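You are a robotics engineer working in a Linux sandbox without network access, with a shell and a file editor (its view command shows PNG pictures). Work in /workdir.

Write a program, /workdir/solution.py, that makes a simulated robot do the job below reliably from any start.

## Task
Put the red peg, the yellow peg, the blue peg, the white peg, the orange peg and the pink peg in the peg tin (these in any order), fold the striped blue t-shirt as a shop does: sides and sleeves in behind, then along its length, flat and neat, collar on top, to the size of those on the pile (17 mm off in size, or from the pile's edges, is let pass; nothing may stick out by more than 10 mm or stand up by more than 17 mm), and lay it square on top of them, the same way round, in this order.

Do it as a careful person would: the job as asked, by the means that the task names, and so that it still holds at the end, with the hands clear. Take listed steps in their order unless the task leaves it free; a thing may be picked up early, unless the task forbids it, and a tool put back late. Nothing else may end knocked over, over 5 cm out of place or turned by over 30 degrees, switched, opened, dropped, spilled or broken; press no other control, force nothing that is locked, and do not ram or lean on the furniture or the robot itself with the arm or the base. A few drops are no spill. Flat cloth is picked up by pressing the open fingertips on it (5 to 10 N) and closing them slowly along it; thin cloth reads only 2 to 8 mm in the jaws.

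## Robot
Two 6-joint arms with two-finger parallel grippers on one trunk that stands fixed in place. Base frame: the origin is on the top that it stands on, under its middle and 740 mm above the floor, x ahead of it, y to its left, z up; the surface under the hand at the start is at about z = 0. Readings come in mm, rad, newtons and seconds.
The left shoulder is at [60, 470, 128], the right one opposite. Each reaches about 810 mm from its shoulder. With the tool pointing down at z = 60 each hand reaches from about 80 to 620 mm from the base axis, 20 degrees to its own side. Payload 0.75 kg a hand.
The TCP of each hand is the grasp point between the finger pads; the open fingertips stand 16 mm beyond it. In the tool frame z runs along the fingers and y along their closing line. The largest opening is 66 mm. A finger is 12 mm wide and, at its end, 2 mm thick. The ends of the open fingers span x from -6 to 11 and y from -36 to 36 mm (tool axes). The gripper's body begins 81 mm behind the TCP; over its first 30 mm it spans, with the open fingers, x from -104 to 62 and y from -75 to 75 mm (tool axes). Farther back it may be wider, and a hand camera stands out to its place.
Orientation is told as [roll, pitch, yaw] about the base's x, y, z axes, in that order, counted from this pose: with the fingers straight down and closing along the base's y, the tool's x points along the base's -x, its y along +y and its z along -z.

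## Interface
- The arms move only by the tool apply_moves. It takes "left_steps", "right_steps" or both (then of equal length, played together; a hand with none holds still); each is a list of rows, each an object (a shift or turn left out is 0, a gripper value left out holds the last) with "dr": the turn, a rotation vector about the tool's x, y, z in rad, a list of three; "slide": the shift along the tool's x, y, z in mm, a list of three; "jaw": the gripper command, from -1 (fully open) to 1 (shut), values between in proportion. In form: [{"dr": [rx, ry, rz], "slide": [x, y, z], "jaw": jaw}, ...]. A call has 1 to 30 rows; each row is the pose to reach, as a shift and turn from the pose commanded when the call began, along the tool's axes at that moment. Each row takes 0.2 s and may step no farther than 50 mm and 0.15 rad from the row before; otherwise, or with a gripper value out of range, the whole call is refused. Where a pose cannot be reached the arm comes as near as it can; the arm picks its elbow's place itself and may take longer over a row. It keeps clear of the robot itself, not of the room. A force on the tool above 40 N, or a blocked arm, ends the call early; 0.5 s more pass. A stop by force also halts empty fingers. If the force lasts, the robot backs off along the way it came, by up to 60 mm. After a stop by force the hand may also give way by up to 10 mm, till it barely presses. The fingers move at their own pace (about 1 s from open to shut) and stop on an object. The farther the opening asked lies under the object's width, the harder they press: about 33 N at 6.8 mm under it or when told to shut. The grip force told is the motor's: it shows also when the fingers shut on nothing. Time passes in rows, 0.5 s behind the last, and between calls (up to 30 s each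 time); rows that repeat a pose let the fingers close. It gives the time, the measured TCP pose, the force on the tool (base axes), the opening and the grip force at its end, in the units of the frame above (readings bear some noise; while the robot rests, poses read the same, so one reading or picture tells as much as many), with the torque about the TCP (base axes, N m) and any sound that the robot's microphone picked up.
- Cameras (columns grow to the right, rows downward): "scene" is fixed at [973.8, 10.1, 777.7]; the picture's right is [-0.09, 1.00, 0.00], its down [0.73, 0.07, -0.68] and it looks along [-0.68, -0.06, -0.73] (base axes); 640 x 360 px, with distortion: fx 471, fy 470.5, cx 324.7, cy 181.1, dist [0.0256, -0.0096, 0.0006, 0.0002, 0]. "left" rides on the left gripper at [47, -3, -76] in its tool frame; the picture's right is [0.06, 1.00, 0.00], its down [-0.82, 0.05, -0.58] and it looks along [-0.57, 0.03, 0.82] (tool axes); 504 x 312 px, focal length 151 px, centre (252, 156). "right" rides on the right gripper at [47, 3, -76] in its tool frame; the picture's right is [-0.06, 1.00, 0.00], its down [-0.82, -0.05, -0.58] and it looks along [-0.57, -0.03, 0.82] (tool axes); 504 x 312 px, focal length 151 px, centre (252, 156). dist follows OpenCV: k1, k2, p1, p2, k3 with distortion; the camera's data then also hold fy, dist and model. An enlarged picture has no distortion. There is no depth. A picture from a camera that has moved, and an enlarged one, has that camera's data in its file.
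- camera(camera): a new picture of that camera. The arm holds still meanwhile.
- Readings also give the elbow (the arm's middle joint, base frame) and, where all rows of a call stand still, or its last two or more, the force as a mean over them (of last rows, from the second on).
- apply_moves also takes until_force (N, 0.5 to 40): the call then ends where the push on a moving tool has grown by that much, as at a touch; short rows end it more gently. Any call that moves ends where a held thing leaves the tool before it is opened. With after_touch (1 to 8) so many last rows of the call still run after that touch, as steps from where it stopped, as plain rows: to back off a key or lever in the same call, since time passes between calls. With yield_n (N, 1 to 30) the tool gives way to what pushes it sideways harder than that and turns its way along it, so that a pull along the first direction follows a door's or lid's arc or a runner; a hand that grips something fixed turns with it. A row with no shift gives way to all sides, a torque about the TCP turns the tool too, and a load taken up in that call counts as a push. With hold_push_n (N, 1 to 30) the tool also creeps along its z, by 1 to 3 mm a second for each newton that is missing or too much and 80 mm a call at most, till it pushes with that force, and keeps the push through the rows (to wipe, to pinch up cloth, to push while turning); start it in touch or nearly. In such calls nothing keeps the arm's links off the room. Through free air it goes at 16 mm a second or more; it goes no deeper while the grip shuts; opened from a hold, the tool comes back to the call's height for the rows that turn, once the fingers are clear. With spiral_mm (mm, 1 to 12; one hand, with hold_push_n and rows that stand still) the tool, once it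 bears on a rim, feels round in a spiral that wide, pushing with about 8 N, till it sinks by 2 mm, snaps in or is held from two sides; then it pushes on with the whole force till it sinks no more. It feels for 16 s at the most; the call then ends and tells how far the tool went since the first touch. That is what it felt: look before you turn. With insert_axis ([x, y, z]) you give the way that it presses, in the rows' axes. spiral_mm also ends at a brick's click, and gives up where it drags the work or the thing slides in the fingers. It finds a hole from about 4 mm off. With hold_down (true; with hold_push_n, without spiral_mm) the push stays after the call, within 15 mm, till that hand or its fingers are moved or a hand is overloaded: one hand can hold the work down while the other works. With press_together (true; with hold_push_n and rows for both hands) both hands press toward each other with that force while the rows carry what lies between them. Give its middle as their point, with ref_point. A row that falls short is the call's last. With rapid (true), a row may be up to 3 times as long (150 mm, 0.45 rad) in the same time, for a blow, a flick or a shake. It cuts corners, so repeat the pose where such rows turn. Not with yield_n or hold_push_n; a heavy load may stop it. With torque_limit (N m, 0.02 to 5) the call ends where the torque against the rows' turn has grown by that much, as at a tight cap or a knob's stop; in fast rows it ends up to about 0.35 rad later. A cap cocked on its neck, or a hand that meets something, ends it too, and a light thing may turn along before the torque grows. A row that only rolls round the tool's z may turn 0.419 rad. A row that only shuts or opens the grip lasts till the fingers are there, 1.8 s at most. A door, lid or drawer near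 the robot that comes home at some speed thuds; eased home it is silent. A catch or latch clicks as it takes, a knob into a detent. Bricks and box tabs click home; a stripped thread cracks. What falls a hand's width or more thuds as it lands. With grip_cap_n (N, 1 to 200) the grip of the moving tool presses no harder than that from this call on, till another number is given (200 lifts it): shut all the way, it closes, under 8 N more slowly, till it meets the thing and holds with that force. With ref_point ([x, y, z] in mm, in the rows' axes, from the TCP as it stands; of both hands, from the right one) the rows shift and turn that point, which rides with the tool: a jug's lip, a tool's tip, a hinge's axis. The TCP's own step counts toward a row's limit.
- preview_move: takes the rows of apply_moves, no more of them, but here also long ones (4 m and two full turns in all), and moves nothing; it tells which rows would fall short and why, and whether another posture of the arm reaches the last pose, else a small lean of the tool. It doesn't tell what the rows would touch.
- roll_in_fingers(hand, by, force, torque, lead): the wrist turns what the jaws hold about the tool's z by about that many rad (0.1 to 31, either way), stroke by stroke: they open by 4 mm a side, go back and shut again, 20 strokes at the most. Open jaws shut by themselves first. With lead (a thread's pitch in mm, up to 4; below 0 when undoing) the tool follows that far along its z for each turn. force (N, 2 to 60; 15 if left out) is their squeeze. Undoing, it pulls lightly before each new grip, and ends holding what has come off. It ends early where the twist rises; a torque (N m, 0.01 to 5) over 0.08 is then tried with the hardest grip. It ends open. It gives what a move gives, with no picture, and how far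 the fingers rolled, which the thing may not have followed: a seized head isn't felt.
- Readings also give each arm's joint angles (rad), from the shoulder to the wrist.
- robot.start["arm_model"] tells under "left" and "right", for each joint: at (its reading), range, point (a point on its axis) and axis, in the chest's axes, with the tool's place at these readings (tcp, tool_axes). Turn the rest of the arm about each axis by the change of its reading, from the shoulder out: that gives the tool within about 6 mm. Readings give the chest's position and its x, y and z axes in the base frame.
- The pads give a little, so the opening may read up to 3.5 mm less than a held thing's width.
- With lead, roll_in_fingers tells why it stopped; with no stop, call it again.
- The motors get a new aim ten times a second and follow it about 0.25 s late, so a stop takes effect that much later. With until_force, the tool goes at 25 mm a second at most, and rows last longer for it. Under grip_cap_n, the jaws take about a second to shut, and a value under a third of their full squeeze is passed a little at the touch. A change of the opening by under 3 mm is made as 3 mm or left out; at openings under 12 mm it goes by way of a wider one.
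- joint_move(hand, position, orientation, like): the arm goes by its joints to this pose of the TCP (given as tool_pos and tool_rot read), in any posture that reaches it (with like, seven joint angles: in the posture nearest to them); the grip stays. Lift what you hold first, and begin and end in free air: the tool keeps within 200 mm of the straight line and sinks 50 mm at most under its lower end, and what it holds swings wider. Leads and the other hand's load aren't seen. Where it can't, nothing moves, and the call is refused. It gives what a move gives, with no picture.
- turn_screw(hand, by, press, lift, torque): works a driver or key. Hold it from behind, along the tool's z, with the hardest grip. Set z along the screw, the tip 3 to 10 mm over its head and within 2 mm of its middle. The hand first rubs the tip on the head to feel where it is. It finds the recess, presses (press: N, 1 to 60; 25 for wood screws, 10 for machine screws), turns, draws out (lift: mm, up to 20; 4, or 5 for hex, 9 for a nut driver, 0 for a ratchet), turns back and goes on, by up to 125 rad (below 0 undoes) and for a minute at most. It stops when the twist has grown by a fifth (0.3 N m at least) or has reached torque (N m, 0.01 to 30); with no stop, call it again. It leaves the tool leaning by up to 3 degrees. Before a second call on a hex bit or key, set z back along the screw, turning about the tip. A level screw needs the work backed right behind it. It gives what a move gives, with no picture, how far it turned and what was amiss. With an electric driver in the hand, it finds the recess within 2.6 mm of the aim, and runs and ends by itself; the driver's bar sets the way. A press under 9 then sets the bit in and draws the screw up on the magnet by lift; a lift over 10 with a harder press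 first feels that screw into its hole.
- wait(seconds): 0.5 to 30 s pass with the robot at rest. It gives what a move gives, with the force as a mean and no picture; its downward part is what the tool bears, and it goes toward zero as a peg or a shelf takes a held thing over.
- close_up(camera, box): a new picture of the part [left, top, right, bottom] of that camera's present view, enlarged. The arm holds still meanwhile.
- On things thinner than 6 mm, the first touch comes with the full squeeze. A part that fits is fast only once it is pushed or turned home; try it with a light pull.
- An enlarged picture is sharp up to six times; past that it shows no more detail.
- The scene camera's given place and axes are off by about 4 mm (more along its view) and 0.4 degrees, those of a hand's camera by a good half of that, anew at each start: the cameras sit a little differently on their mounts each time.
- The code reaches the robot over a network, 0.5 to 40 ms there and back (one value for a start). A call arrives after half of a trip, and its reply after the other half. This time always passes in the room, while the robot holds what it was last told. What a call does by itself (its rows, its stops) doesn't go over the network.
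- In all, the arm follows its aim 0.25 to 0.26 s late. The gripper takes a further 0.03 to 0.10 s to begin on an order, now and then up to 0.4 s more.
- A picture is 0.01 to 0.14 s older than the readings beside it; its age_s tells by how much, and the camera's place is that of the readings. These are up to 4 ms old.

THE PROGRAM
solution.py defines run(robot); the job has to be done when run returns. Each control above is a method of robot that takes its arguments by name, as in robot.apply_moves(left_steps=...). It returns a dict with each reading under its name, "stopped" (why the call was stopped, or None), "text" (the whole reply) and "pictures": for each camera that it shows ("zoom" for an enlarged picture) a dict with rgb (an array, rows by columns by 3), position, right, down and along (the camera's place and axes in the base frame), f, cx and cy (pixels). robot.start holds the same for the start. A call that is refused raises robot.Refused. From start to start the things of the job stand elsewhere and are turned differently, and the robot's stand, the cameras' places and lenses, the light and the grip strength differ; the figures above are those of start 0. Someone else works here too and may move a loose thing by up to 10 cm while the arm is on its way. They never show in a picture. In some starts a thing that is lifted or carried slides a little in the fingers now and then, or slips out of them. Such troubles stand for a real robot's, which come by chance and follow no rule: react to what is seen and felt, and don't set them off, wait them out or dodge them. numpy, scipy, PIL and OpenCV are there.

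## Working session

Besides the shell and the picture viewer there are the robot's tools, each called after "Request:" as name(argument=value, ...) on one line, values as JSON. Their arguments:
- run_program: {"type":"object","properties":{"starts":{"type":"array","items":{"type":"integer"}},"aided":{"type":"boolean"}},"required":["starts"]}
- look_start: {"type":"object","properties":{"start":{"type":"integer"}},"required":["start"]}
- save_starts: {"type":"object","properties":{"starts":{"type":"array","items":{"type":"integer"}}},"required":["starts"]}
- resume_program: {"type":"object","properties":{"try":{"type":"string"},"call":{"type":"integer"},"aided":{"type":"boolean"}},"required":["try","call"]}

Start 0 reads:
clock: 0.0
left_tool_pos: [347.2, 55.8, 202.8]
left_tool_rot: [0.019, 0.016, -0.009]
left_contact_force: [0.4, 0.2, 0.0]
left_ft_torque: [0.0, -0.03, 0.01]
left_gripper_width: 65.9
left_gripper_force: 0.1
left_joint angles: [0.963, 0.581, 0.0, 0.801, 0.002, 1.784, 0.955]
left_elbow: [182.0, 294.1, 346.1]
right_tool_pos: [294.3, -196.5, 289.0]
right_tool_rot: [-0.016, 0.014, 0.003]
right_contact_force: [0.7, 0.5, -0.9]
right_ft_torque: [0.0, -0.04, -0.01]
right_gripper_width: 65.9
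right_gripper_force: 0.0
right_joint angles: [0.862, 0.04, 0.0, 1.318, 0.0, 1.805, 0.859]
right_elbow: [106.1, -416.1, 425.1]
chest position: [0.1, -0.1, 127.8]
chest axes: [[1.0, -0.0002, 0.0], [0.0002, 1.0, 0.0], [0.0, 0.0, 1.0]]
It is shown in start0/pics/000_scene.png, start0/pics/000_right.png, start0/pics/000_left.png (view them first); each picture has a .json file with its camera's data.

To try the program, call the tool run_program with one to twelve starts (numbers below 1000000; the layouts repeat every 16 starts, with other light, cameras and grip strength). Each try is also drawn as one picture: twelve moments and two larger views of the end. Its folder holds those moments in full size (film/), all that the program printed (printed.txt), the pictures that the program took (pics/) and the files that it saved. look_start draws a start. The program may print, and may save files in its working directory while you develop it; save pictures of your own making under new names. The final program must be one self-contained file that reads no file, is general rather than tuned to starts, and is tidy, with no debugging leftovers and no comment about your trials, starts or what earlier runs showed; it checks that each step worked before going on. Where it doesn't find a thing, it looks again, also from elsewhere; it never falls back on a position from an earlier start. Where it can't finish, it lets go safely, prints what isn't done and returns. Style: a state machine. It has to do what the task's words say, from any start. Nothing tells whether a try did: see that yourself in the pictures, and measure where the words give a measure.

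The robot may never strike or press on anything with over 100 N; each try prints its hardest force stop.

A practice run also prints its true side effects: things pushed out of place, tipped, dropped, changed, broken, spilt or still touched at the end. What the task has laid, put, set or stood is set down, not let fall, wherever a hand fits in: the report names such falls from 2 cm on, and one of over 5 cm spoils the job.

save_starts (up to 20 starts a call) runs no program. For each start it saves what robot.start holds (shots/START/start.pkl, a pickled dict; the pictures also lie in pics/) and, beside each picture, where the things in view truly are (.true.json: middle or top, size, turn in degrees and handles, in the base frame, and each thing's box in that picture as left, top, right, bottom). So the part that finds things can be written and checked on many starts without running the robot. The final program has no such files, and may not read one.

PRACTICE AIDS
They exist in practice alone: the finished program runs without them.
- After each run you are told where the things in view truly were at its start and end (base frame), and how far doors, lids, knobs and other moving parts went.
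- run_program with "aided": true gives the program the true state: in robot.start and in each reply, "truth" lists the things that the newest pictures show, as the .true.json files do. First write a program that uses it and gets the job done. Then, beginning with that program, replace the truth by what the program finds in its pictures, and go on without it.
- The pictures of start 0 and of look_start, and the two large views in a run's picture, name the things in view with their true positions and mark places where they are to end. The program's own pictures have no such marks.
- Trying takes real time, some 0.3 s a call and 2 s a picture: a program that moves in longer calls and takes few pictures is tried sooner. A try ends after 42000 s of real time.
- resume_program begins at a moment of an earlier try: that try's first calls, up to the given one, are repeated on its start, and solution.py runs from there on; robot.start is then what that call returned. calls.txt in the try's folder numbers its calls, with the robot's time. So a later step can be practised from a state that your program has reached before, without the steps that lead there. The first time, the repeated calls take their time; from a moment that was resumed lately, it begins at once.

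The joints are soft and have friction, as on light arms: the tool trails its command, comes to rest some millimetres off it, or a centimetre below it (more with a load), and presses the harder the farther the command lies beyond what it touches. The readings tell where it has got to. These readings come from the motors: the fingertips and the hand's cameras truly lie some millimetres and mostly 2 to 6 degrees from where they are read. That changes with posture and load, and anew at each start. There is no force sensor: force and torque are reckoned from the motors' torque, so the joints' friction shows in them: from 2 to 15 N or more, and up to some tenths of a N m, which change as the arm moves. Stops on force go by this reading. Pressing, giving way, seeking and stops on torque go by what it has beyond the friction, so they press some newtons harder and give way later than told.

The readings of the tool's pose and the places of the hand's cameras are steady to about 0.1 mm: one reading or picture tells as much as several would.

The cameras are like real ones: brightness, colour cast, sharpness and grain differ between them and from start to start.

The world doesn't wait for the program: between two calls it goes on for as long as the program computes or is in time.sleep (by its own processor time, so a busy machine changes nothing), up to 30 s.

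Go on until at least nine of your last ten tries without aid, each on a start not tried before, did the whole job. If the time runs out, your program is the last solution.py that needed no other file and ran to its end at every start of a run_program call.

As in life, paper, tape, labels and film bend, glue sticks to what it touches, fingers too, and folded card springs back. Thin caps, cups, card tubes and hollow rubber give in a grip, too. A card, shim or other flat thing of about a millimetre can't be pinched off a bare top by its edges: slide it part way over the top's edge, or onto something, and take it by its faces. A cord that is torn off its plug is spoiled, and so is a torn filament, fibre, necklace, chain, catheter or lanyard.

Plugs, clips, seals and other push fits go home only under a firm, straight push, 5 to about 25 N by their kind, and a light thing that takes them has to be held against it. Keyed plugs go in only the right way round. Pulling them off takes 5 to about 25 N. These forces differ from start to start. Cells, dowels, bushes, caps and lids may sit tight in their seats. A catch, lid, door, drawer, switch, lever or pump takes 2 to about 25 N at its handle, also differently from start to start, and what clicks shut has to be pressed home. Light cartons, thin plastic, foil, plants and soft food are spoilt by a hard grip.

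```bash
cd /workdir; ls -laR . | head -50; nproc; free -g; python3 -c "import numpy, scipy, cv2, PIL; print(numpy.__version__, scipy.__version__, cv2.__version__, PIL.__version__)"; python3 --version; cat start0/pics/*.json
```

```text
.:
total 16
drwxr-xr-x  4 agent agent 4096 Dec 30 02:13 .
drwxr-xr-x 22 root  root  4096 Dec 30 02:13 ..
drwxr-xr-x  2 agent agent 4096 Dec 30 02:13 pics
drwxr-xr-x  3 agent agent 4096 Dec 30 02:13 start0

./pics:
total 8
drwxr-xr-x 2 agent agent 4096 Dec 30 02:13 .
drwxr-xr-x 4 agent agent 4096 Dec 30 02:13 ..

./start0:
total 12
drwxr-xr-x 3 agent agent 4096 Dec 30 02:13 .
drwxr-xr-x 4 agent agent 4096 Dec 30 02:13 ..
drwxr-xr-x 2 agent agent 4096 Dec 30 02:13 pics

./start0/pics:
total 800
drwxr-xr-x 2 agent agent   4096 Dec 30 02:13 .
drwxr-xr-x 3 agent agent   4096 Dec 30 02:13 ..
-rw-r--r-- 1 agent agent    194 Jan  1  1970 000_left.json
-rw-r--r-- 1 agent agent 223123 Jan  1  1970 000_left.png
-rw-r--r-- 1 agent agent    197 Jan  1  1970 000_right.json
-rw-r--r-- 1 agent agent 205984 Jan  1  1970 000_right.png
-rw-r--r-- 1 agent agent    270 Jan  1  1970 000_scene.json
-rw-r--r-- 1 agent agent 361654 Jan  1  1970 000_scene.png
2
               total        used        free      shared  buff/cache   available
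Mem:               3           0           3           0           0           3
Swap:              0           0           0
2.3.5 1.16.1 4.12.0 12.3.0
Python 3.13.15
{"position": [301.9, 51.3, 279.4], "right": [-0.0508, 0.9985, 0.0208], "down": [0.8262, 0.0304, 0.5626], "along": [0.5611, 0.0458, -0.8265], "f": 150.6, "cx": 252.0, "cy": 156.0, "age_s": 0.086}{"position": [248.9, -192.3, 365.2], "right": [0.0563, 0.9983, -0.0162], "down": [0.8253, -0.0373, 0.5634], "along": [0.5618, -0.0451, -0.826], "f": 150.6, "cx": 252.0, "cy": 156.0, "age_s": 0.082}{"position": [973.8, 10.1, 777.7], "right": [-0.09, 0.9959, 0.0], "down": [0.7271, 0.0657, -0.6833], "along": [-0.6806, -0.0615, -0.7301], "f": 471.0, "cx": 324.7, "cy": 181.1, "fy": 470.5, "dist": [0.0256, -0.0096, 0.0006, 0.0002, 0], "model": "radial", "age_s": 0.093}
```

View /workdir/start0/pics/000_scene.png

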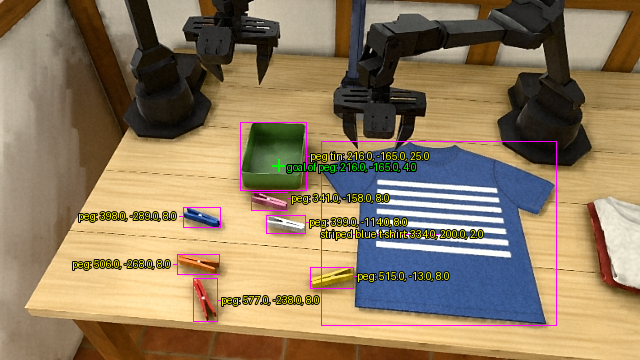

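View /workdir/start0/pics/000_left.png

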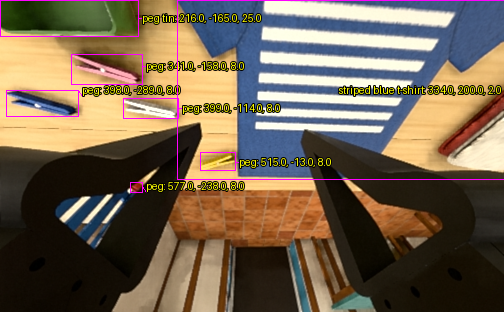

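View /workdir/start0/pics/000_right.png

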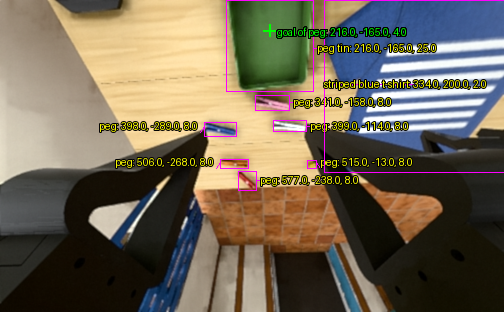

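Request:
save_starts(starts=[0,1,2,3,4,5,6,7,8,9,10,11,12,13,14,15])

```text
shots/0: start.pkl, pics/000_scene.true.json, pics/000_right.true.json, pics/000_left.true.json
shots/1: start.pkl, pics/000_scene.true.json, pics/000_right.true.json, pics/000_left.true.json
shots/2: start.pkl, pics/000_scene.true.json, pics/000_right.true.json, pics/000_left.true.json
shots/3: start.pkl, pics/000_scene.true.json, pics/000_right.true.json, pics/000_left.true.json
shots/4: start.pkl, pics/000_scene.true.json, pics/000_right.true.json, pics/000_left.true.json
shots/5: start.pkl, pics/000_scene.true.json, pics/000_right.true.json, pics/000_left.true.json
shots/6: start.pkl, pics/000_scene.true.json, pics/000_right.true.json, pics/000_left.true.json
shots/7: start.pkl, pics/000_scene.true.json, pics/000_right.true.json, pics/000_left.true.json
shots/8: start.pkl, pics/000_scene.true.json, pics/000_right.true.json, pics/000_left.true.json
shots/9: start.pkl, pics/000_scene.true.json, pics/000_right.true.json, pics/000_left.true.json
shots/10: start.pkl, pics/000_scene.true.json, pics/000_right.true.json, pics/000_left.true.json
shots/11: start.pkl, pics/000_scene.true.json, pics/000_right.true.json, pics/000_left.true.json
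shots/12: start.pkl, pics/000_scene.true.json, pics/000_right.true.json, pics/000_left.true.json
shots/13: start.pkl, pics/000_scene.true.json, pics/000_right.true.json, pics/000_left.true.json
shots/14: start.pkl, pics/000_scene.true.json, pics/000_right.true.json, pics/000_left.true.json
shots/15: start.pkl, pics/000_scene.true.json, pics/000_right.true.json, pics/000_left.true.json
```

Request:
look_start(start=1)

```text
clock: 0.0
left_tool_pos: [349.2, 43.9, 202.9]
left_tool_rot: [0.021, 0.014, -0.007]
left_contact_force: [-1.4, 1.9, -1.5]
left_ft_torque: [-0.08, -0.06, 0.01]
left_gripper_width: 65.9
left_gripper_force: 0.1
left_joint angles: [0.974, 0.648, 0.0, 0.686, 0.002, 1.834, 0.967]
left_elbow: [187.8, 280.9, 332.1]
right_tool_pos: [328.7, -259.5, 279.5]
right_tool_rot: [-0.012, 0.014, 0.001]
right_contact_force: [0.1, -0.8, 0.5]
right_ft_torque: [0.02, 0.02, -0.01]
right_gripper_width: 65.9
right_gripper_force: 0.2
right_joint angles: [0.665, -0.035, 0.0, 1.44, 0.0, 1.756, 0.661]
right_elbow: [98.8, -440.0, 430.0]
chest position: [0.2, -0.0, 128.1]
chest axes: [[1.0, -0.0002, 0.0], [0.0002, 1.0, 0.0], [0.0, 0.0, 1.0]]
pictures: runs/002_start1/pics/000_scene.png, runs/002_start1/pics/000_right.png, runs/002_start1/pics/000_left.png
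```

```bash
cd /workdir; ls shots/0 shots/0/pics runs/002_start1 runs/002_start1/pics; cat shots/0/pics/000_scene.true.json; echo; cat shots/0/pics/000_left.true.json; echo; python3 -c "
import pickle, pprint
d=pickle.load(open('shots/0/start.pkl','rb'))
for k,v in d.items():
    if k=='pictures':
        for c,p in v.items():
            print(c,{a:(b if a!='rgb' else b.shape) for a,b in p.items()})
    else:
        print(k); pprint.pprint(v,width=200)
"
```

```text
runs/002_start1:
pics

runs/002_start1/pics:
000_left.json
000_left.png
000_right.json
000_right.png
000_scene.json
000_scene.png

shots/0:
pics
start.pkl

shots/0/pics:
000_left.json
000_left.png
000_left.true.json
000_right.json
000_right.png
000_right.true.json
000_scene.json
000_scene.png
000_scene.true.json
{"time_s": 0.0, "things": [{"name": "peg", "centre": [577.0, -238.0, 8.0], "size": [80.0, 18.0, 17.0], "yaw": -145.0, "tilt": 0, "foot_top_z": [0.0, 17.0], "box": [193, 278, 217, 321]}, {"name": "tin", "top": [216.0, -165.0, 4.0], "size": [124.0, 164.0], "yaw": 92.0}, {"name": "peg", "centre": [515.0, -13.0, 8.0], "size": [80.0, 18.0, 17.0], "yaw": -68.0, "tilt": 0, "foot_top_z": [0.0, 17.0], "box": [310, 267, 353, 288]}, {"name": "peg", "centre": [398.0, -289.0, 8.0], "size": [80.0, 18.0, 17.0], "yaw": 73.0, "tilt": 0, "foot_top_z": [0.0, 17.0], "box": [183, 207, 220, 227]}, {"name": "peg", "centre": [399.0, -114.0, 8.0], "size": [80.0, 18.0, 17.0], "yaw": 79.0, "tilt": 0, "foot_top_z": [0.0, 17.0], "box": [266, 215, 305, 233]}, {"name": "peg", "centre": [506.0, -268.0, 8.0], "size": [80.0, 18.0, 17.0], "yaw": -100.0, "tilt": 0, "foot_top_z": [0.0, 17.0], "box": [177, 254, 219, 274]}, {"name": "peg", "centre": [341.0, -158.0, 8.0], "size": [80.0, 18.0, 17.0], "yaw": 75.0, "tilt": 0, "foot_top_z":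 [0.0, 17.0], "box": [251, 192, 287, 210]}, {"name": "striped blue t-shirt", "centre": [334.0, 200.0, 2.0], "corners": [[565.0, 33.0, 2.0], [566.0, 366.0, 2.0], [219.0, 452.0, 3.0], [219.0, -52.0, 3.0]], "top_z": 8.0, "own_corners": [[565.0, 33.0, 2.0], [566.0, 366.0, 2.0], [219.0, 452.0, 3.0], [219.0, -52.0, 3.0]], "lies_open": 1.0, "neck": [131.0, 200.0, 2.0], "box": [321, 141, 556, 325]}, {"name": "peg tin", "centre": [216.0, -165.0, 25.0], "size": [130.0, 170.0, 50.0], "yaw": 92.0, "tilt": 0, "foot_top_z": [0.0, 50.0], "box": [240, 122, 306, 190]}]}
{"time_s": 0.0, "things": [{"name": "peg", "centre": [577.0, -238.0, 8.0], "size": [80.0, 18.0, 17.0], "yaw": -145.0, "tilt": 0, "foot_top_z": [0.0, 17.0], "box": [130, 182, 142, 192]}, {"name": "tin", "top": [216.0, -165.0, 4.0], "size": [124.0, 164.0], "yaw": 92.0}, {"name": "peg", "centre": [515.0, -13.0, 8.0], "size": [80.0, 18.0, 17.0], "yaw": -68.0, "tilt": 0, "foot_top_z": [0.0, 17.0], "box": [200, 152, 235, 170]}, {"name": "peg", "centre": [398.0, -289.0, 8.0], "size": [80.0, 18.0, 17.0], "yaw": 73.0, "tilt": 0, "foot_top_z": [0.0, 17.0], "box": [6, 90, 78, 116]}, {"name": "peg", "centre": [399.0, -114.0, 8.0], "size": [80.0, 18.0, 17.0], "yaw": 79.0, "tilt": 0, "foot_top_z": [0.0, 17.0], "box": [123, 98, 178, 118]}, {"name": "peg", "centre": [506.0, -268.0, 8.0], "size": [80.0, 18.0, 17.0], "yaw": -100.0, "tilt": 0, "foot_top_z": [0.0, 17.0]}, {"name": "peg", "centre": [341.0, -158.0, 8.0], "size": [80.0, 18.0, 17.0], "yaw": 75.0, "tilt": 0, "foot_top_z": [0.0, 17.0], "box": [71, 54, 142, 84]}, {"name": "striped blue t-shirt", "centre": [334.0, 200.0, 2.0], "corners": [[565.0, 33.0, 2.0], [566.0, 366.0, 2.0], [219.0, 452.0, 3.0], [219.0, -52.0, 3.0]], "top_z": 8.0, "own_corners": [[565.0, 33.0, 2.0], [566.0, 366.0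, 2.0], [219.0, 452.0, 3.0], [219.0, -52.0, 3.0]], "lies_open": 1.0, "neck": [131.0, 200.0, 2.0], "box": [177, 0, 504, 179]}, {"name": "peg tin", "centre": [216.0, -165.0, 25.0], "size": [130.0, 170.0, 50.0], "yaw": 92.0, "tilt": 0, "foot_top_z": [0.0, 50.0], "box": [0, 0, 138, 36]}]}
stopped
None
text
('clock: 0.0\n'
 'left_tool_pos: [347.2, 55.8, 202.8]\n'
 'left_tool_rot: [0.019, 0.016, -0.009]\n'
 'left_contact_force: [0.4, 0.2, 0.0]\n'
 'left_ft_torque: [0.0, -0.03, 0.01]\n'
 'left_gripper_width: 65.9\n'
 'left_gripper_force: 0.1\n'
 'left_joint angles: [0.963, 0.581, 0.0, 0.801, 0.002, 1.784, 0.955]\n'
 'left_elbow: [182.0, 294.1, 346.1]\n'
 'right_tool_pos: [294.3, -196.5, 289.0]\n'
 'right_tool_rot: [-0.016, 0.014, 0.003]\n'
 'right_contact_force: [0.7, 0.5, -0.9]\n'
 'right_ft_torque: [0.0, -0.04, -0.01]\n'
 'right_gripper_width: 65.9\n'
 'right_gripper_force: 0.0\n'
 'right_joint angles: [0.862, 0.04, 0.0, 1.318, 0.0, 1.805, 0.859]\n'
 'right_elbow: [106.1, -416.1, 425.1]\n'
 'chest position: [0.1, -0.1, 127.8]\n'
 'chest axes: [[1.0, -0.0002, 0.0], [0.0002, 1.0, 0.0], [0.0, 0.0, 1.0]]')
clock
0.0
left_tool_pos
[347.2, 55.8, 202.8]
left_tool_rot
[0.019, 0.016, -0.009]
left_contact_force
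[0.4, 0.2, 0.0]
left_ft_torque
[0.0, -0.03, 0.01]
left_gripper_width
65.9
left_gripper_force
0.1
left_joint angles
[0.963, 0.581, 0.0, 0.801, 0.002, 1.784, 0.955]
left_elbow
[182.0, 294.1, 346.1]
right_tool_pos
[294.3, -196.5, 289.0]
right_tool_rot
[-0.016, 0.014, 0.003]
right_contact_force
[0.7, 0.5, -0.9]
right_ft_torque
[0.0, -0.04, -0.01]
right_gripper_width
65.9
right_gripper_force
0.0
right_joint angles
[0.862, 0.04, 0.0, 1.318, 0.0, 1.805, 0.859]
right_elbow
[106.1, -416.1, 425.1]
chest position
[0.1, -0.1, 127.8]
chest axes
[[1.0, -0.0002, 0.0], [0.0002, 1.0, 0.0], [0.0, 0.0, 1.0]]
scene {'position': array([973.8,  10.1, 777.7]), 'right': array([-0.09  ,  0.9959,  0.    ]), 'down': array([ 0.7271,  0.0657, -0.6833]), 'along': array([-0.6806, -0.0615, -0.7301]), 'f': 471.0, 'cx': 324.7, 'cy': 181.1, 'fy': 470.5, 'dist': array([ 0.0256, -0.0096,  0.0006,  0.0002,  0.    ]), 'model': 'radial', 'age_s': 0.093, 'rgb': (360, 640, 3)}
right {'position': array([ 248.9, -192.3,  365.2]), 'right': array([ 0.0563,  0.9983, -0.0162]), 'down': array([ 0.8253, -0.0373,  0.5634]), 'along': array([ 0.5618, -0.0451, -0.826 ]), 'f': 150.6, 'cx': 252.0, 'cy': 156.0, 'age_s': 0.082, 'rgb': (312, 504, 3)}
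left {'position': array([301.9,  51.3, 279.4]), 'right': array([-0.0508,  0.9985,  0.0208]), 'down': array([0.8262, 0.0304, 0.5626]), 'along': array([ 0.5611,  0.0458, -0.8265]), 'f': 150.6, 'cx': 252.0, 'cy': 156.0, 'age_s': 0.086, 'rgb': (312, 504, 3)}
arm_model
{'left': {'at': [0.96395, 0.58067, 0.0, 0.80146, 0.00175, 1.78425, 0.95487],
          'axis': [[0.0, 0.0, -1.0], [0.8215, 0.5702, 0.0], [0.0, 0.0, 0.0], [0.8215, 0.5702, 0.0], [-0.5601, 0.8069, -0.1876], [0.8217, 0.57, -0.0017], [0.0156, -0.0194, 0.9997]],
          'point': [[60.0, 470.0, -48.0], [60.0, 470.0, 0.0], [60.0, 470.0, 0.0], [182.2, 293.9, 218.2], [294.3, 132.5, 255.7], [350.3, 51.8, 274.5], [348.7, 53.9, 169.7]],
          'range': [[-3.05433, 3.05433], [-1.81514, 1.22173], [0.0, 0.0], [0.03491, 3.10669], [-3.05433, 3.05433], [-1.8326, 2.19911], [-3.05433, 3.05433]],
          'slides': [False, False, False, False, False, False, False],
          'tcp': [347.2, 55.7, 74.8],
          'tool_axes': [[-0.9999, 0.0086, 0.0149], [0.0089, 0.9998, 0.0192], [-0.0148, 0.0194, -0.9997]]},
 'right': {'at': [0.86237, 0.03927, 0.0, 1.31825, 0.0007, 1.80537, 0.858],
           'axis': [[0.0, 0.0, 1.0], [-0.7594, 0.6507, 0.0], [0.0, 0.0, 0.0], [-0.7594, 0.6507, 0.0], [0.6359, 0.7422, 0.2116], [-0.7595, 0.6505, 0.0007], [-0.0144, -0.0158, -0.9998]],
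           'point': [[60.0, -470.0, -48.0], [60.0, -470.0, 0.0], [60.0, -470.0, 0.0], [106.4, -415.9, 297.5], [233.6, -267.4, 339.8], [297.2, -193.2, 360.9], [295.6, -194.9, 256.2]],
           'range': [[-3.05433, 3.05433], [-1.81514, 1.22173], [0.0, 0.0], [0.03491, 3.10669], [-3.05433, 3.05433], [-1.8326, 2.19911], [-3.05433, 3.05433]],
           'slides': [False, False, False, False, False, False, False],
           'tcp': [294.4, -196.4, 161.2],
           'tool_axes': [[-0.9999, -0.0035, 0.0137], [-0.0037, 0.9999, -0.0157], [-0.0136, -0.0158, -0.9998]]}}
```

```bash
cd /workdir; mkdir -p dev; python3 -c "
import cv2, numpy as np
for k in range(2):
    ims=[cv2.imread(f'shots/{i}/pics/000_scene.png') for i in range(8*k,8*k+8)]
    for i,im in enumerate(ims): cv2.putText(im,str(8*k+i),(5,25),0,0.9,(0,255,255),2)
    cv2.imwrite(f'dev/m{k}.png',np.vstack([np.hstack(ims[2*r:2*r+2]) for r in range(4)]))
"
```

```text
(no output)
```

View /workdir/dev/m0.png

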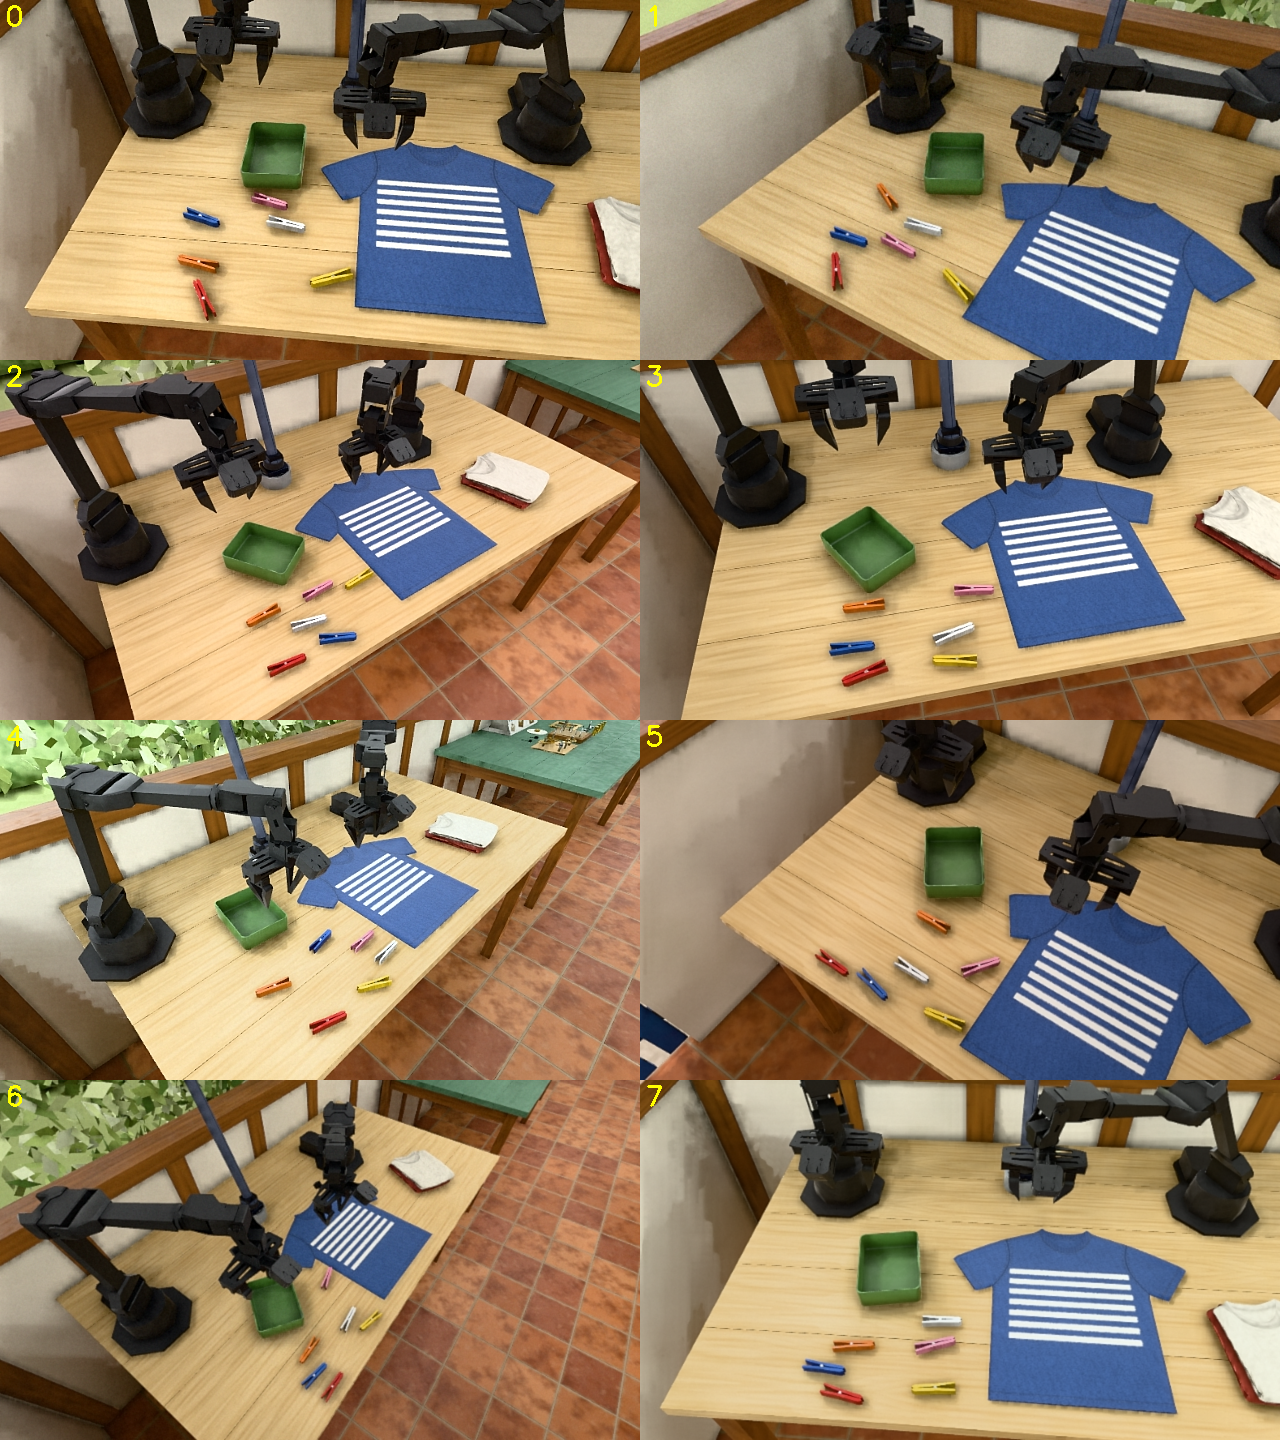

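View /workdir/dev/m1.png

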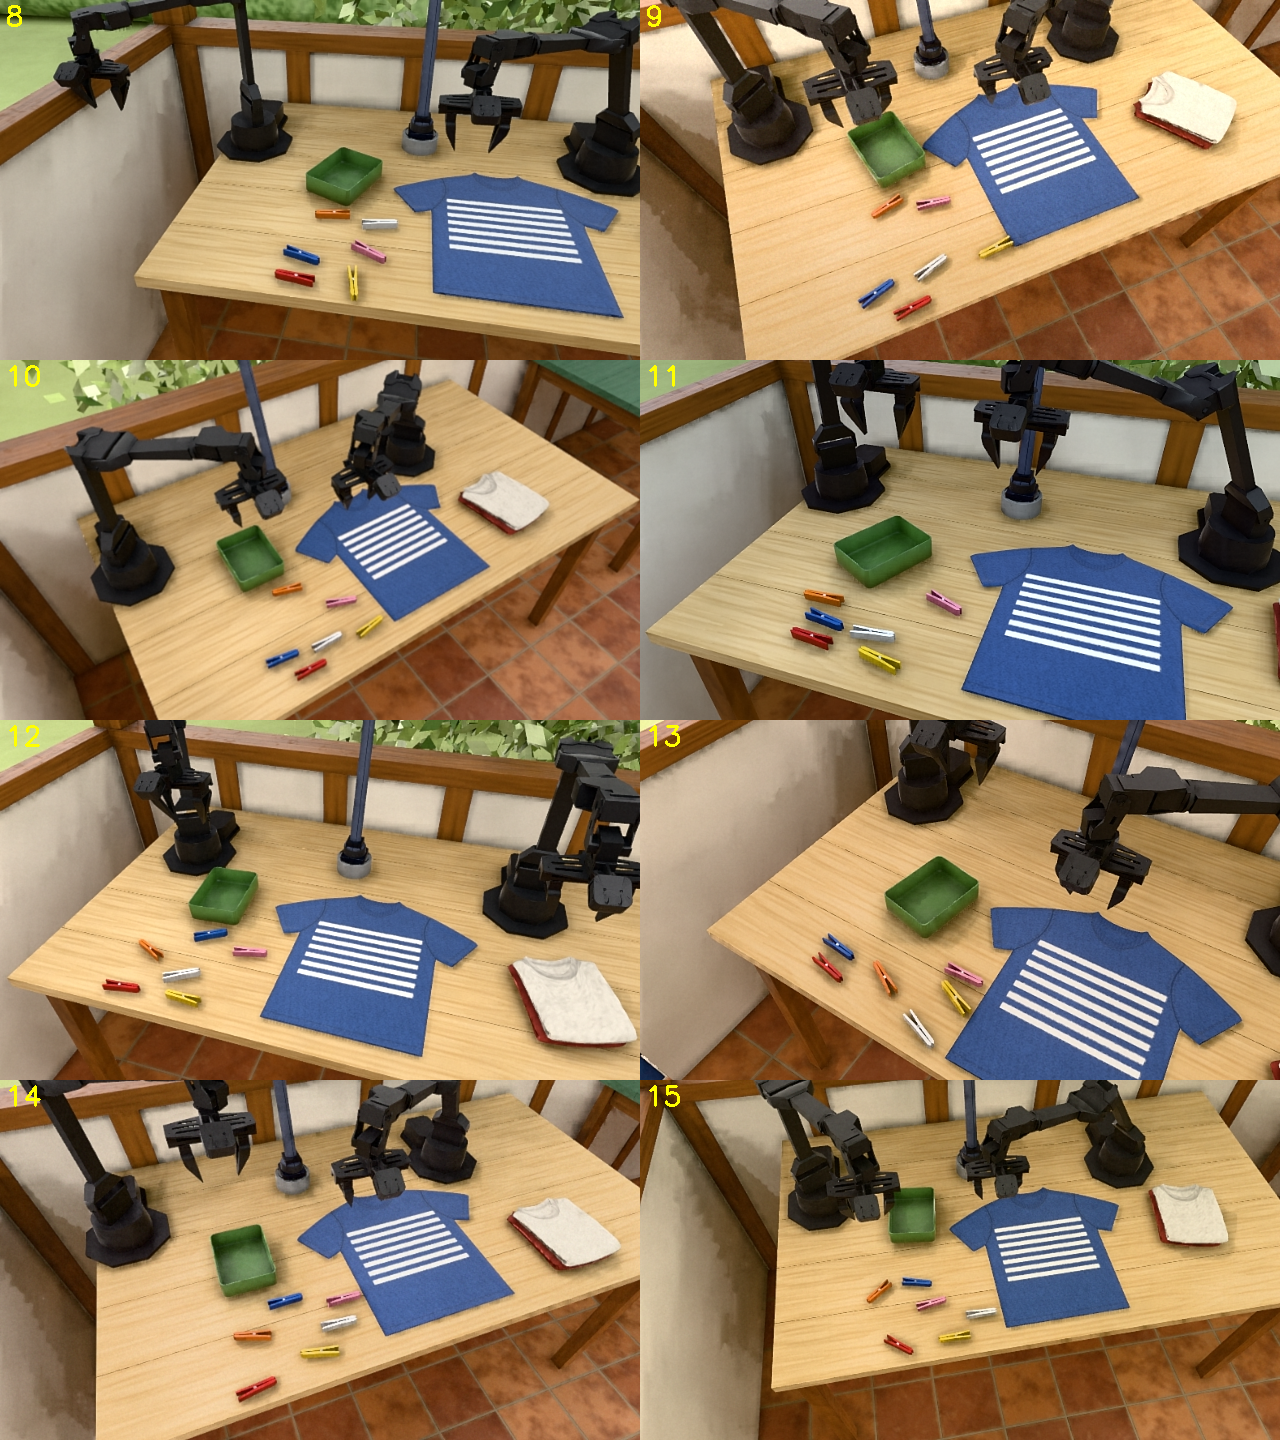

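```bash
cd /workdir; python3 -c "
import json,pickle,numpy as np
for i in range(16):
    th={}
    print('=====',i)
    d=pickle.load(open(f'shots/{i}/start.pkl','rb'))
    print('cam',d['pictures']['scene']['position'],d['pictures']['scene']['f'],'L',d['left_tool_pos'],d['left_tool_rot'],'R',d['right_tool_pos'],d['right_tool_rot'],d['chest position'])
    for c in ['scene','left','right']:
        for t in json.load(open(f'shots/{i}/pics/000_{c}.true.json'))['things']:
            t.pop('box',None)
            th[json.dumps(t)]=t
    print('pegs',[(t['centre'][:2],t['yaw']) for t in th.values() if t['name']=='peg'])
    for k,t in th.items():
        if t['name'] not in('peg','tin'): print(k)
"
```

```text
===== 0
cam [973.8  10.1 777.7] 471.0 L [347.2, 55.8, 202.8] [0.019, 0.016, -0.009] R [294.3, -196.5, 289.0] [-0.016, 0.014, 0.003] [0.1, -0.1, 127.8]
pegs [([577.0, -238.0], -145.0), ([515.0, -13.0], -68.0), ([398.0, -289.0], 73.0), ([399.0, -114.0], 79.0), ([506.0, -268.0], -100.0), ([341.0, -158.0], 75.0)]
{"name": "striped blue t-shirt", "centre": [334.0, 200.0, 2.0], "corners": [[565.0, 33.0, 2.0], [566.0, 366.0, 2.0], [219.0, 452.0, 3.0], [219.0, -52.0, 3.0]], "top_z": 8.0, "own_corners": [[565.0, 33.0, 2.0], [566.0, 366.0, 2.0], [219.0, 452.0, 3.0], [219.0, -52.0, 3.0]], "lies_open": 1.0, "neck": [131.0, 200.0, 2.0]}
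{"name": "peg tin", "centre": [216.0, -165.0, 25.0], "size": [130.0, 170.0, 50.0], "yaw": 92.0, "tilt": 0, "foot_top_z": [0.0, 50.0]}
===== 1
cam [935.6 205.2 729.4] 478.9 L [349.2, 43.9, 202.9] [0.021, 0.014, -0.007] R [328.7, -259.5, 279.5] [-0.012, 0.014, 0.001] [0.2, -0.0, 128.1]
pegs [([572.0, -274.0], -136.0), ([491.0, -62.0], -113.0), ([496.0, -305.0], 96.0), ([402.0, -191.0], 99.0), ([364.0, -312.0], -119.0), ([467.0, -206.0], 84.0)]
{"name": "striped blue t-shirt", "centre": [313.0, 146.0, 2.0], "corners": [[542.0, -24.0, 2.0], [547.0, 309.0, 2.0], [202.0, 400.0, 3.0], [195.0, -105.0, 3.0]], "top_z": 8.0, "own_corners": [[542.0, -24.0, 2.0], [547.0, 309.0, 2.0], [202.0, 400.0, 3.0], [195.0, -105.0, 3.0]], "lies_open": 1.0, "neck": [110.0, 149.0, 2.0]}
{"name": "peg tin", "centre": [210.0, -227.0, 25.0], "size": [130.0, 170.0, 50.0], "yaw": 117.0, "tilt": 0, "foot_top_z": [0.0, 50.0]}
===== 2
cam [ 881.3 -383.6  724.2] 370.9 L [343.4, 78.9, 203.1] [0.019, 0.014, -0.009] R [339.9, -243.8, 270.2] [-0.014, 0.014, 0.002] [-0.0, 0.1, 128.0]
pegs [([560.0, -265.0], 81.0), ([465.0, -18.0], -86.0), ([567.0, -147.0], 63.0), ([502.0, -179.0], 75.0), ([431.0, -256.0], -88.0), ([439.0, -115.0], 91.0)]
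{"name": "striped blue t-shirt", "centre": [334.0, 200.0, 2.0], "corners": [[565.0, 33.0, 2.0], [566.0, 366.0, 2.0], [219.0, 452.0, 3.0], [219.0, -52.0, 3.0]], "top_z": 8.0, "own_corners": [[565.0, 33.0, 2.0], [566.0, 366.0, 2.0], [219.0, 452.0, 3.0], [219.0, -52.0, 3.0]], "lies_open": 1.0, "neck": [131.0, 200.0, 2.0]}
{"name": "peg tin", "centre": [279.0, -174.0, 25.0], "size": [130.0, 170.0, 50.0], "yaw": 126.0, "tilt": 0, "foot_top_z": [0.0, 50.0]}
===== 3
cam [ 935.7 -137.5  772. ] 454.9 L [341.8, 86.1, 203.8] [0.018, 0.012, -0.007] R [290.1, -203.1, 301.9] [-0.016, 0.014, 0.004] [0.1, 0.1, 128.0]
pegs [([566.0, -247.0], -76.0), ([570.0, -87.0], -101.0), ([511.0, -267.0], 86.0), ([516.0, -79.0], 103.0), ([426.0, -243.0], -91.0), ([427.0, -23.0], 80.0)]
{"name": "striped blue t-shirt", "centre": [334.0, 200.0, 2.0], "corners": [[565.0, 33.0, 2.0], [566.0, 366.0, 2.0], [219.0, 452.0, 3.0], [219.0, -52.0, 3.0]], "top_z": 8.0, "own_corners": [[565.0, 33.0, 2.0], [566.0, 366.0, 2.0], [219.0, 452.0, 3.0], [219.0, -52.0, 3.0]], "lies_open": 1.0, "neck": [131.0, 200.0, 2.0]}
{"name": "peg tin", "centre": [292.0, -224.0, 25.0], "size": [130.0, 170.0, 50.0], "yaw": 122.0, "tilt": 0, "foot_top_z": [0.0, 50.0]}
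===== 4
cam [ 828.2 -537.2  669.3] 349.7 L [341.3, 86.6, 203.9] [0.018, 0.012, -0.007] R [359.7, -209.6, 204.8] [-0.012, 0.016, 0.004] [-0.1, -0.0, 128.1]
pegs [([558.0, -262.0], 71.0), ([564.0, -126.0], -116.0), ([385.0, -116.0], 99.0), ([525.0, -28.0], 93.0), ([412.0, -292.0], -109.0), ([460.0, -41.0], 93.0)]
{"name": "striped blue t-shirt", "centre": [334.0, 200.0, 2.0], "corners": [[565.0, 33.0, 2.0], [566.0, 366.0, 2.0], [219.0, 452.0, 3.0], [219.0, -52.0, 3.0]], "top_z": 8.0, "own_corners": [[565.0, 33.0, 2.0], [566.0, 366.0, 2.0], [219.0, 452.0, 3.0], [219.0, -52.0, 3.0]], "lies_open": 1.0, "neck": [131.0, 200.0, 2.0]}
{"name": "peg tin", "centre": [201.0, -198.0, 25.0], "size": [130.0, 170.0, 50.0], "yaw": 83.0, "tilt": 0, "foot_top_z": [0.0, 50.0]}
===== 5
cam [838.8 148.4 871.3] 478.9 L [347.9, 51.5, 202.6] [0.019, 0.014, -0.007] R [329.7, -257.8, 289.9] [-0.012, 0.012, -0.007] [-0.1, 0.1, 128.1]
pegs [([620.0, -318.0], 88.0), ([591.0, -67.0], -79.0), ([612.0, -221.0], 79.0), ([546.0, -176.0], 90.0), ([430.0, -209.0], -89.0), ([462.0, -67.0], 143.0)]
{"name": "striped blue t-shirt", "centre": [384.0, 150.0, 2.0], "corners": [[615.0, -17.0, 2.0], [616.0, 316.0, 2.0], [269.0, 402.0, 3.0], [269.0, -102.0, 3.0]], "top_z": 8.0, "own_corners": [[615.0, -17.0, 2.0], [616.0, 316.0, 2.0], [269.0, 402.0, 3.0], [269.0, -102.0, 3.0]], "lies_open": 1.0, "neck": [181.0, 150.0, 2.0]}
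{"name": "peg tin", "centre": [282.0, -254.0, 25.0], "size": [130.0, 170.0, 50.0], "yaw": 125.0, "tilt": 0, "foot_top_z": [0.0, 50.0]}
===== 6
cam [ 692.4 -515.2  830.3] 311.6 L [351.5, 22.2, 203.2] [0.017, 0.012, -0.009] R [357.7, -296.5, 236.3] [-0.011, 0.017, 0.003] [-0.1, 0.0, 128.0]
pegs [([584.0, -322.0], 90.0), ([568.0, -114.0], -102.0), ([532.0, -327.0], 81.0), ([515.0, -145.0], 99.0), ([479.0, -284.0], -86.0), ([383.0, -66.0], 110.0)]
{"name": "striped blue t-shirt", "centre": [338.0, 144.0, 2.0], "corners": [[566.0, -27.0, 2.0], [573.0, 306.0, 2.0], [228.0, 398.0, 3.0], [218.0, -106.0, 3.0]], "top_z": 9.0, "own_corners": [[566.0, -27.0, 2.0], [573.0, 306.0, 2.0], [228.0, 398.0, 3.0], [218.0, -106.0, 3.0]], "lies_open": 1.0, "neck": [135.0, 148.0, 2.0]}
{"name": "peg tin", "centre": [319.0, -237.0, 25.0], "size": [130.0, 170.0, 50.0], "yaw": 55.0, "tilt": 0, "foot_top_z": [0.0, 50.0]}
===== 7
cam [989.  -76.4 802.1] 467.9 L [286.9, 6.5, 202.5] [0.021, 0.011, -0.01] R [330.5, -342.3, 253.2] [-0.009, 0.018, 0.002] [0.1, -0.2, 128.0]
pegs [([627.0, -329.0], 77.0), ([604.0, -167.0], -83.0), ([576.0, -376.0], 84.0), ([456.0, -167.0], 93.0), ([525.0, -332.0], 97.0), ([512.0, -174.0], 109.0)]
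{"name": "striped blue t-shirt", "centre": [384.0, 100.0, 2.0], "corners": [[615.0, -67.0, 2.0], [616.0, 266.0, 2.0], [269.0, 352.0, 3.0], [269.0, -152.0, 3.0]], "top_z": 8.0, "own_corners": [[615.0, -67.0, 2.0], [616.0, 266.0, 2.0], [269.0, 352.0, 3.0], [269.0, -152.0, 3.0]], "lies_open": 1.0, "neck": [181.0, 100.0, 2.0]}
{"name": "peg tin", "centre": [334.0, -294.0, 25.0], "size": [130.0, 170.0, 50.0], "yaw": 100.0, "tilt": 0, "foot_top_z": [0.0, 50.0]}
===== 8
cam [1232.7  -50.7  685.1] 478.9 L [340.7, 90.8, 203.4] [0.019, 0.014, -0.005] R [272.9, -763.7, 195.1] [0.02, 0.017, -0.005] [0.1, 0.1, 128.1]
pegs [([578.0, -233.0], -96.0), ([573.0, -118.0], 10.0), ([514.0, -232.0], 73.0), ([383.0, -81.0], 101.0), ([366.0, -192.0], -80.0), ([479.0, -96.0], 62.0)]
{"name": "striped blue t-shirt", "centre": [334.0, 200.0, 2.0], "corners": [[565.0, 33.0, 2.0], [566.0, 366.0, 2.0], [219.0, 452.0, 3.0], [219.0, -52.0, 3.0]], "top_z": 8.0, "own_corners": [[565.0, 33.0, 2.0], [566.0, 366.0, 2.0], [219.0, 452.0, 3.0], [219.0, -52.0, 3.0]], "lies_open": 1.0, "neck": [131.0, 200.0, 2.0]}
{"name": "peg tin", "centre": [223.0, -184.0, 25.0], "size": [130.0, 170.0, 50.0], "yaw": 65.0, "tilt": 0, "foot_top_z": [0.0, 50.0]}
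===== 9
cam [ 875.5 -260.1  857.1] 409.4 L [348.3, 53.3, 202.5] [0.021, 0.014, -0.007] R [336.3, -248.0, 262.9] [-0.01, 0.016, 0.004] [-0.0, -0.1, 128.0]
pegs [([638.0, -274.0], 95.0), ([586.0, -67.0], -85.0), ([581.0, -333.0], 106.0), ([572.0, -211.0], 106.0), ([397.0, -257.0], -74.0), ([428.0, -152.0], 81.0)]
{"name": "striped blue t-shirt", "centre": [367.0, 137.0, 2.0], "corners": [[598.0, -26.0, 7.0], [598.0, 304.0, 2.0], [252.0, 389.0, 2.0], [253.0, -116.0, 3.0]], "top_z": 11.0, "own_corners": [[598.0, -26.0, 7.0], [598.0, 304.0, 2.0], [252.0, 389.0, 2.0], [253.0, -116.0, 3.0]], "lies_open": 1.0, "neck": [164.0, 137.0, 2.0]}
{"name": "peg tin", "centre": [250.0, -209.0, 25.0], "size": [130.0, 170.0, 50.0], "yaw": 102.0, "tilt": 0, "foot_top_z": [0.0, 50.0]}
===== 10
cam [1018.8 -467.  1033.1] 478.9 L [347.3, 62.5, 232.3] [0.019, 0.012, -0.007] R [299.5, -188.2, 271.1] [-0.014, 0.012, 0.005] [-0.0, 0.0, 127.9]
pegs [([565.0, -211.0], 87.0), ([546.0, -28.0], 98.0), ([505.0, -253.0], 81.0), ([525.0, -141.0], 88.0), ([338.0, -148.0], -105.0), ([446.0, -47.0], 68.0)]
{"name": "striped blue t-shirt", "centre": [334.0, 200.0, 2.0], "corners": [[565.0, 33.0, 2.0], [566.0, 366.0, 2.0], [219.0, 452.0, 3.0], [219.0, -52.0, 3.0]], "top_z": 8.0, "own_corners": [[565.0, 33.0, 2.0], [566.0, 366.0, 2.0], [219.0, 452.0, 3.0], [219.0, -52.0, 3.0]], "lies_open": 1.0, "neck": [131.0, 200.0, 2.0]}
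{"name": "peg tin", "centre": [200.0, -184.0, 25.0], "size": [130.0, 170.0, 50.0], "yaw": 89.0, "tilt": 0, "foot_top_z": [0.0, 50.0]}
===== 11
cam [1016.7  192.6  632.3] 478.9 L [285.9, 41.7, 259.6] [0.019, 0.011, -0.007] R [284.6, -210.0, 297.8] [-0.014, 0.012, 0.005] [0.1, 0.0, 127.9]
pegs [([548.0, -251.0], -93.0), ([555.0, -116.0], -101.0), ([501.0, -251.0], 81.0), ([507.0, -151.0], 97.0), ([450.0, -288.0], -87.0), ([392.0, -59.0], 69.0)]
{"name": "striped blue t-shirt", "centre": [334.0, 200.0, 2.0], "corners": [[565.0, 33.0, 2.0], [565.0, 366.0, 2.0], [219.0, 452.0, 3.0], [219.0, -52.0, 3.0]], "top_z": 8.0, "own_corners": [[565.0, 33.0, 2.0], [565.0, 366.0, 2.0], [219.0, 452.0, 3.0], [219.0, -52.0, 3.0]], "lies_open": 1.0, "neck": [131.0, 200.0, 2.0]}
{"name": "peg tin", "centre": [293.0, -233.0, 25.0], "size": [130.0, 170.0, 50.0], "yaw": 61.0, "tilt": 0, "foot_top_z": [0.0, 50.0]}
===== 12
cam [1085.3  223.4  793.9] 457.6 L [396.3, 468.4, 275.2] [0.002, 0.021, 0.0] R [300.1, -328.5, 281.5] [-0.011, 0.014, 0.002] [0.1, 0.1, 127.9]
pegs [([578.0, -381.0], 97.0), ([569.0, -241.0], -92.0), ([377.0, -272.0], 120.0), ([512.0, -274.0], 120.0), ([462.0, -386.0], -113.0), ([406.0, -155.0], 101.0)]
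{"name": "striped blue t-shirt", "centre": [334.0, 100.0, 2.0], "corners": [[565.0, -67.0, 2.0], [566.0, 266.0, 2.0], [219.0, 352.0, 3.0], [219.0, -152.0, 3.0]], "top_z": 8.0, "own_corners": [[565.0, -67.0, 2.0], [566.0, 266.0, 2.0], [219.0, 352.0, 3.0], [219.0, -152.0, 3.0]], "lies_open": 1.0, "neck": [131.0, 100.0, 2.0]}
{"name": "folded cream t-shirt", "centre": [354.0, 540.0, 31.0], "size": [189.0, 229.0, 21.0], "yaw": 106.0, "tilt": 0, "foot_top_z": [21.0, 42.0]}
{"name": "peg tin", "centre": [244.0, -294.0, 25.0], "size": [130.0, 170.0, 50.0], "yaw": 93.0, "tilt": 0, "foot_top_z": [0.0, 50.0]}
{"name": "folded red t-shirt", "centre": [345.0, 529.0, 10.0], "size": [189.0, 229.0, 21.0], "yaw": 104.0, "tilt": 0, "foot_top_z": [-2.0, 22.0]}
===== 13
cam [914.9 183.8 798.8] 478.9 L [341.6, 87.4, 203.0] [0.019, 0.014, -0.007] R [292.3, -199.9, 309.3] [-0.014, 0.012, 0.005] [0.0, 0.1, 127.9]
pegs [([611.0, -312.0], 79.0), ([536.0, -67.0], -113.0), ([562.0, -327.0], 84.0), ([624.0, -85.0], 70.0), ([571.0, -206.0], -116.0), ([485.0, -77.0], 92.0)]
{"name": "striped blue t-shirt", "centre": [407.0, 142.0, 2.0], "corners": [[642.0, -20.0, 2.0], [635.0, 313.0, 2.0], [288.0, 392.0, 2.0], [297.0, -113.0, 3.0]], "top_z": 9.0, "own_corners": [[642.0, -20.0, 2.0], [635.0, 313.0, 2.0], [288.0, 392.0, 2.0], [297.0, -113.0, 3.0]], "lies_open": 1.0, "neck": [204.0, 138.0, 2.0]}
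{"name": "peg tin", "centre": [357.0, -237.0, 25.0], "size": [130.0, 170.0, 50.0], "yaw": 78.0, "tilt": 0, "foot_top_z": [0.0, 50.0]}
===== 14
cam [ 929.1 -234.4  763. ] 400.4 L [346.9, 60.9, 203.0] [0.019, 0.014, -0.007] R [280.6, -215.6, 301.9] [-0.016, 0.01, 0.004] [0.1, 0.0, 127.8]
pegs [([586.0, -254.0], 96.0), ([555.0, -113.0], -105.0), ([407.0, -143.0], 89.0), ([504.0, -50.0], 85.0), ([469.0, -235.0], -108.0), ([446.0, -15.0], 87.0)]
{"name": "striped blue t-shirt", "centre": [334.0, 200.0, 2.0], "corners": [[565.0, 33.0, 2.0], [565.0, 366.0, 2.0], [219.0, 452.0, 3.0], [219.0, -52.0, 3.0]], "top_z": 8.0, "own_corners": [[565.0, 33.0, 2.0], [565.0, 366.0, 2.0], [219.0, 452.0, 3.0], [219.0, -52.0, 3.0]], "lies_open": 1.0, "neck": [131.0, 200.0, 2.0]}
{"name": "peg tin", "centre": [265.0, -208.0, 25.0], "size": [130.0, 170.0, 50.0], "yaw": 89.0, "tilt": 0, "foot_top_z": [0.0, 50.0]}
===== 15
cam [1072.3 -215.2 1117.7] 478.9 L [286.6, 8.6, 202.5] [0.021, 0.012, -0.01] R [354.0, -308.0, 273.9] [-0.007, 0.016, 0.002] [0.1, 0.1, 128.2]
pegs [([569.0, -291.0], 51.0), ([570.0, -152.0], -90.0), ([395.0, -225.0], 74.0), ([516.0, -72.0], 88.0), ([406.0, -329.0], -52.0), ([465.0, -195.0], 98.0)]
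{"name": "striped blue t-shirt", "centre": [334.0, 150.0, 2.0], "corners": [[565.0, -17.0, 2.0], [566.0, 316.0, 2.0], [219.0, 402.0, 3.0], [219.0, -102.0, 3.0]], "top_z": 8.0, "own_corners": [[565.0, -17.0, 2.0], [566.0, 316.0, 2.0], [219.0, 402.0, 3.0], [219.0, -102.0, 3.0]], "lies_open": 1.0, "neck": [131.0, 150.0, 2.0]}
{"name": "peg tin", "centre": [174.0, -209.0, 25.0], "size": [130.0, 170.0, 50.0], "yaw": 83.0, "tilt": 0, "foot_top_z": [0.0, 50.0]}
```

Request:
look_start(start=12)

```text
clock: 0.0
left_tool_pos: [396.3, 468.4, 275.2]
left_tool_rot: [0.002, 0.021, 0.0]
left_contact_force: [-0.6, -0.4, -0.2]
left_ft_torque: [0.02, 0.04, -0.02]
left_gripper_width: 66.0
left_gripper_force: 0.1
left_joint angles: [0.005, -0.052, 0.0, 1.477, -0.002, 1.74, 0.003]
left_elbow: [103.9, 469.8, 430.9]
right_tool_pos: [300.1, -328.5, 281.5]
right_tool_rot: [-0.011, 0.014, 0.002]
right_contact_force: [-0.3, 0.0, 0.5]
right_ft_torque: [-0.04, 0.01, 0.01]
right_gripper_width: 66.0
right_gripper_force: 0.1
right_joint angles: [0.532, -0.241, 0.0, 1.653, 0.0, 1.749, 0.529]
right_elbow: [48.0, -476.9, 434.1]
chest position: [0.1, 0.1, 127.9]
chest axes: [[1.0, -0.0002, 0.0], [0.0002, 1.0, 0.0], [0.0, 0.0, 1.0]]
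pictures: runs/003_start12/pics/000_scene.png, runs/003_start12/pics/000_right.png, runs/003_start12/pics/000_left.png
```

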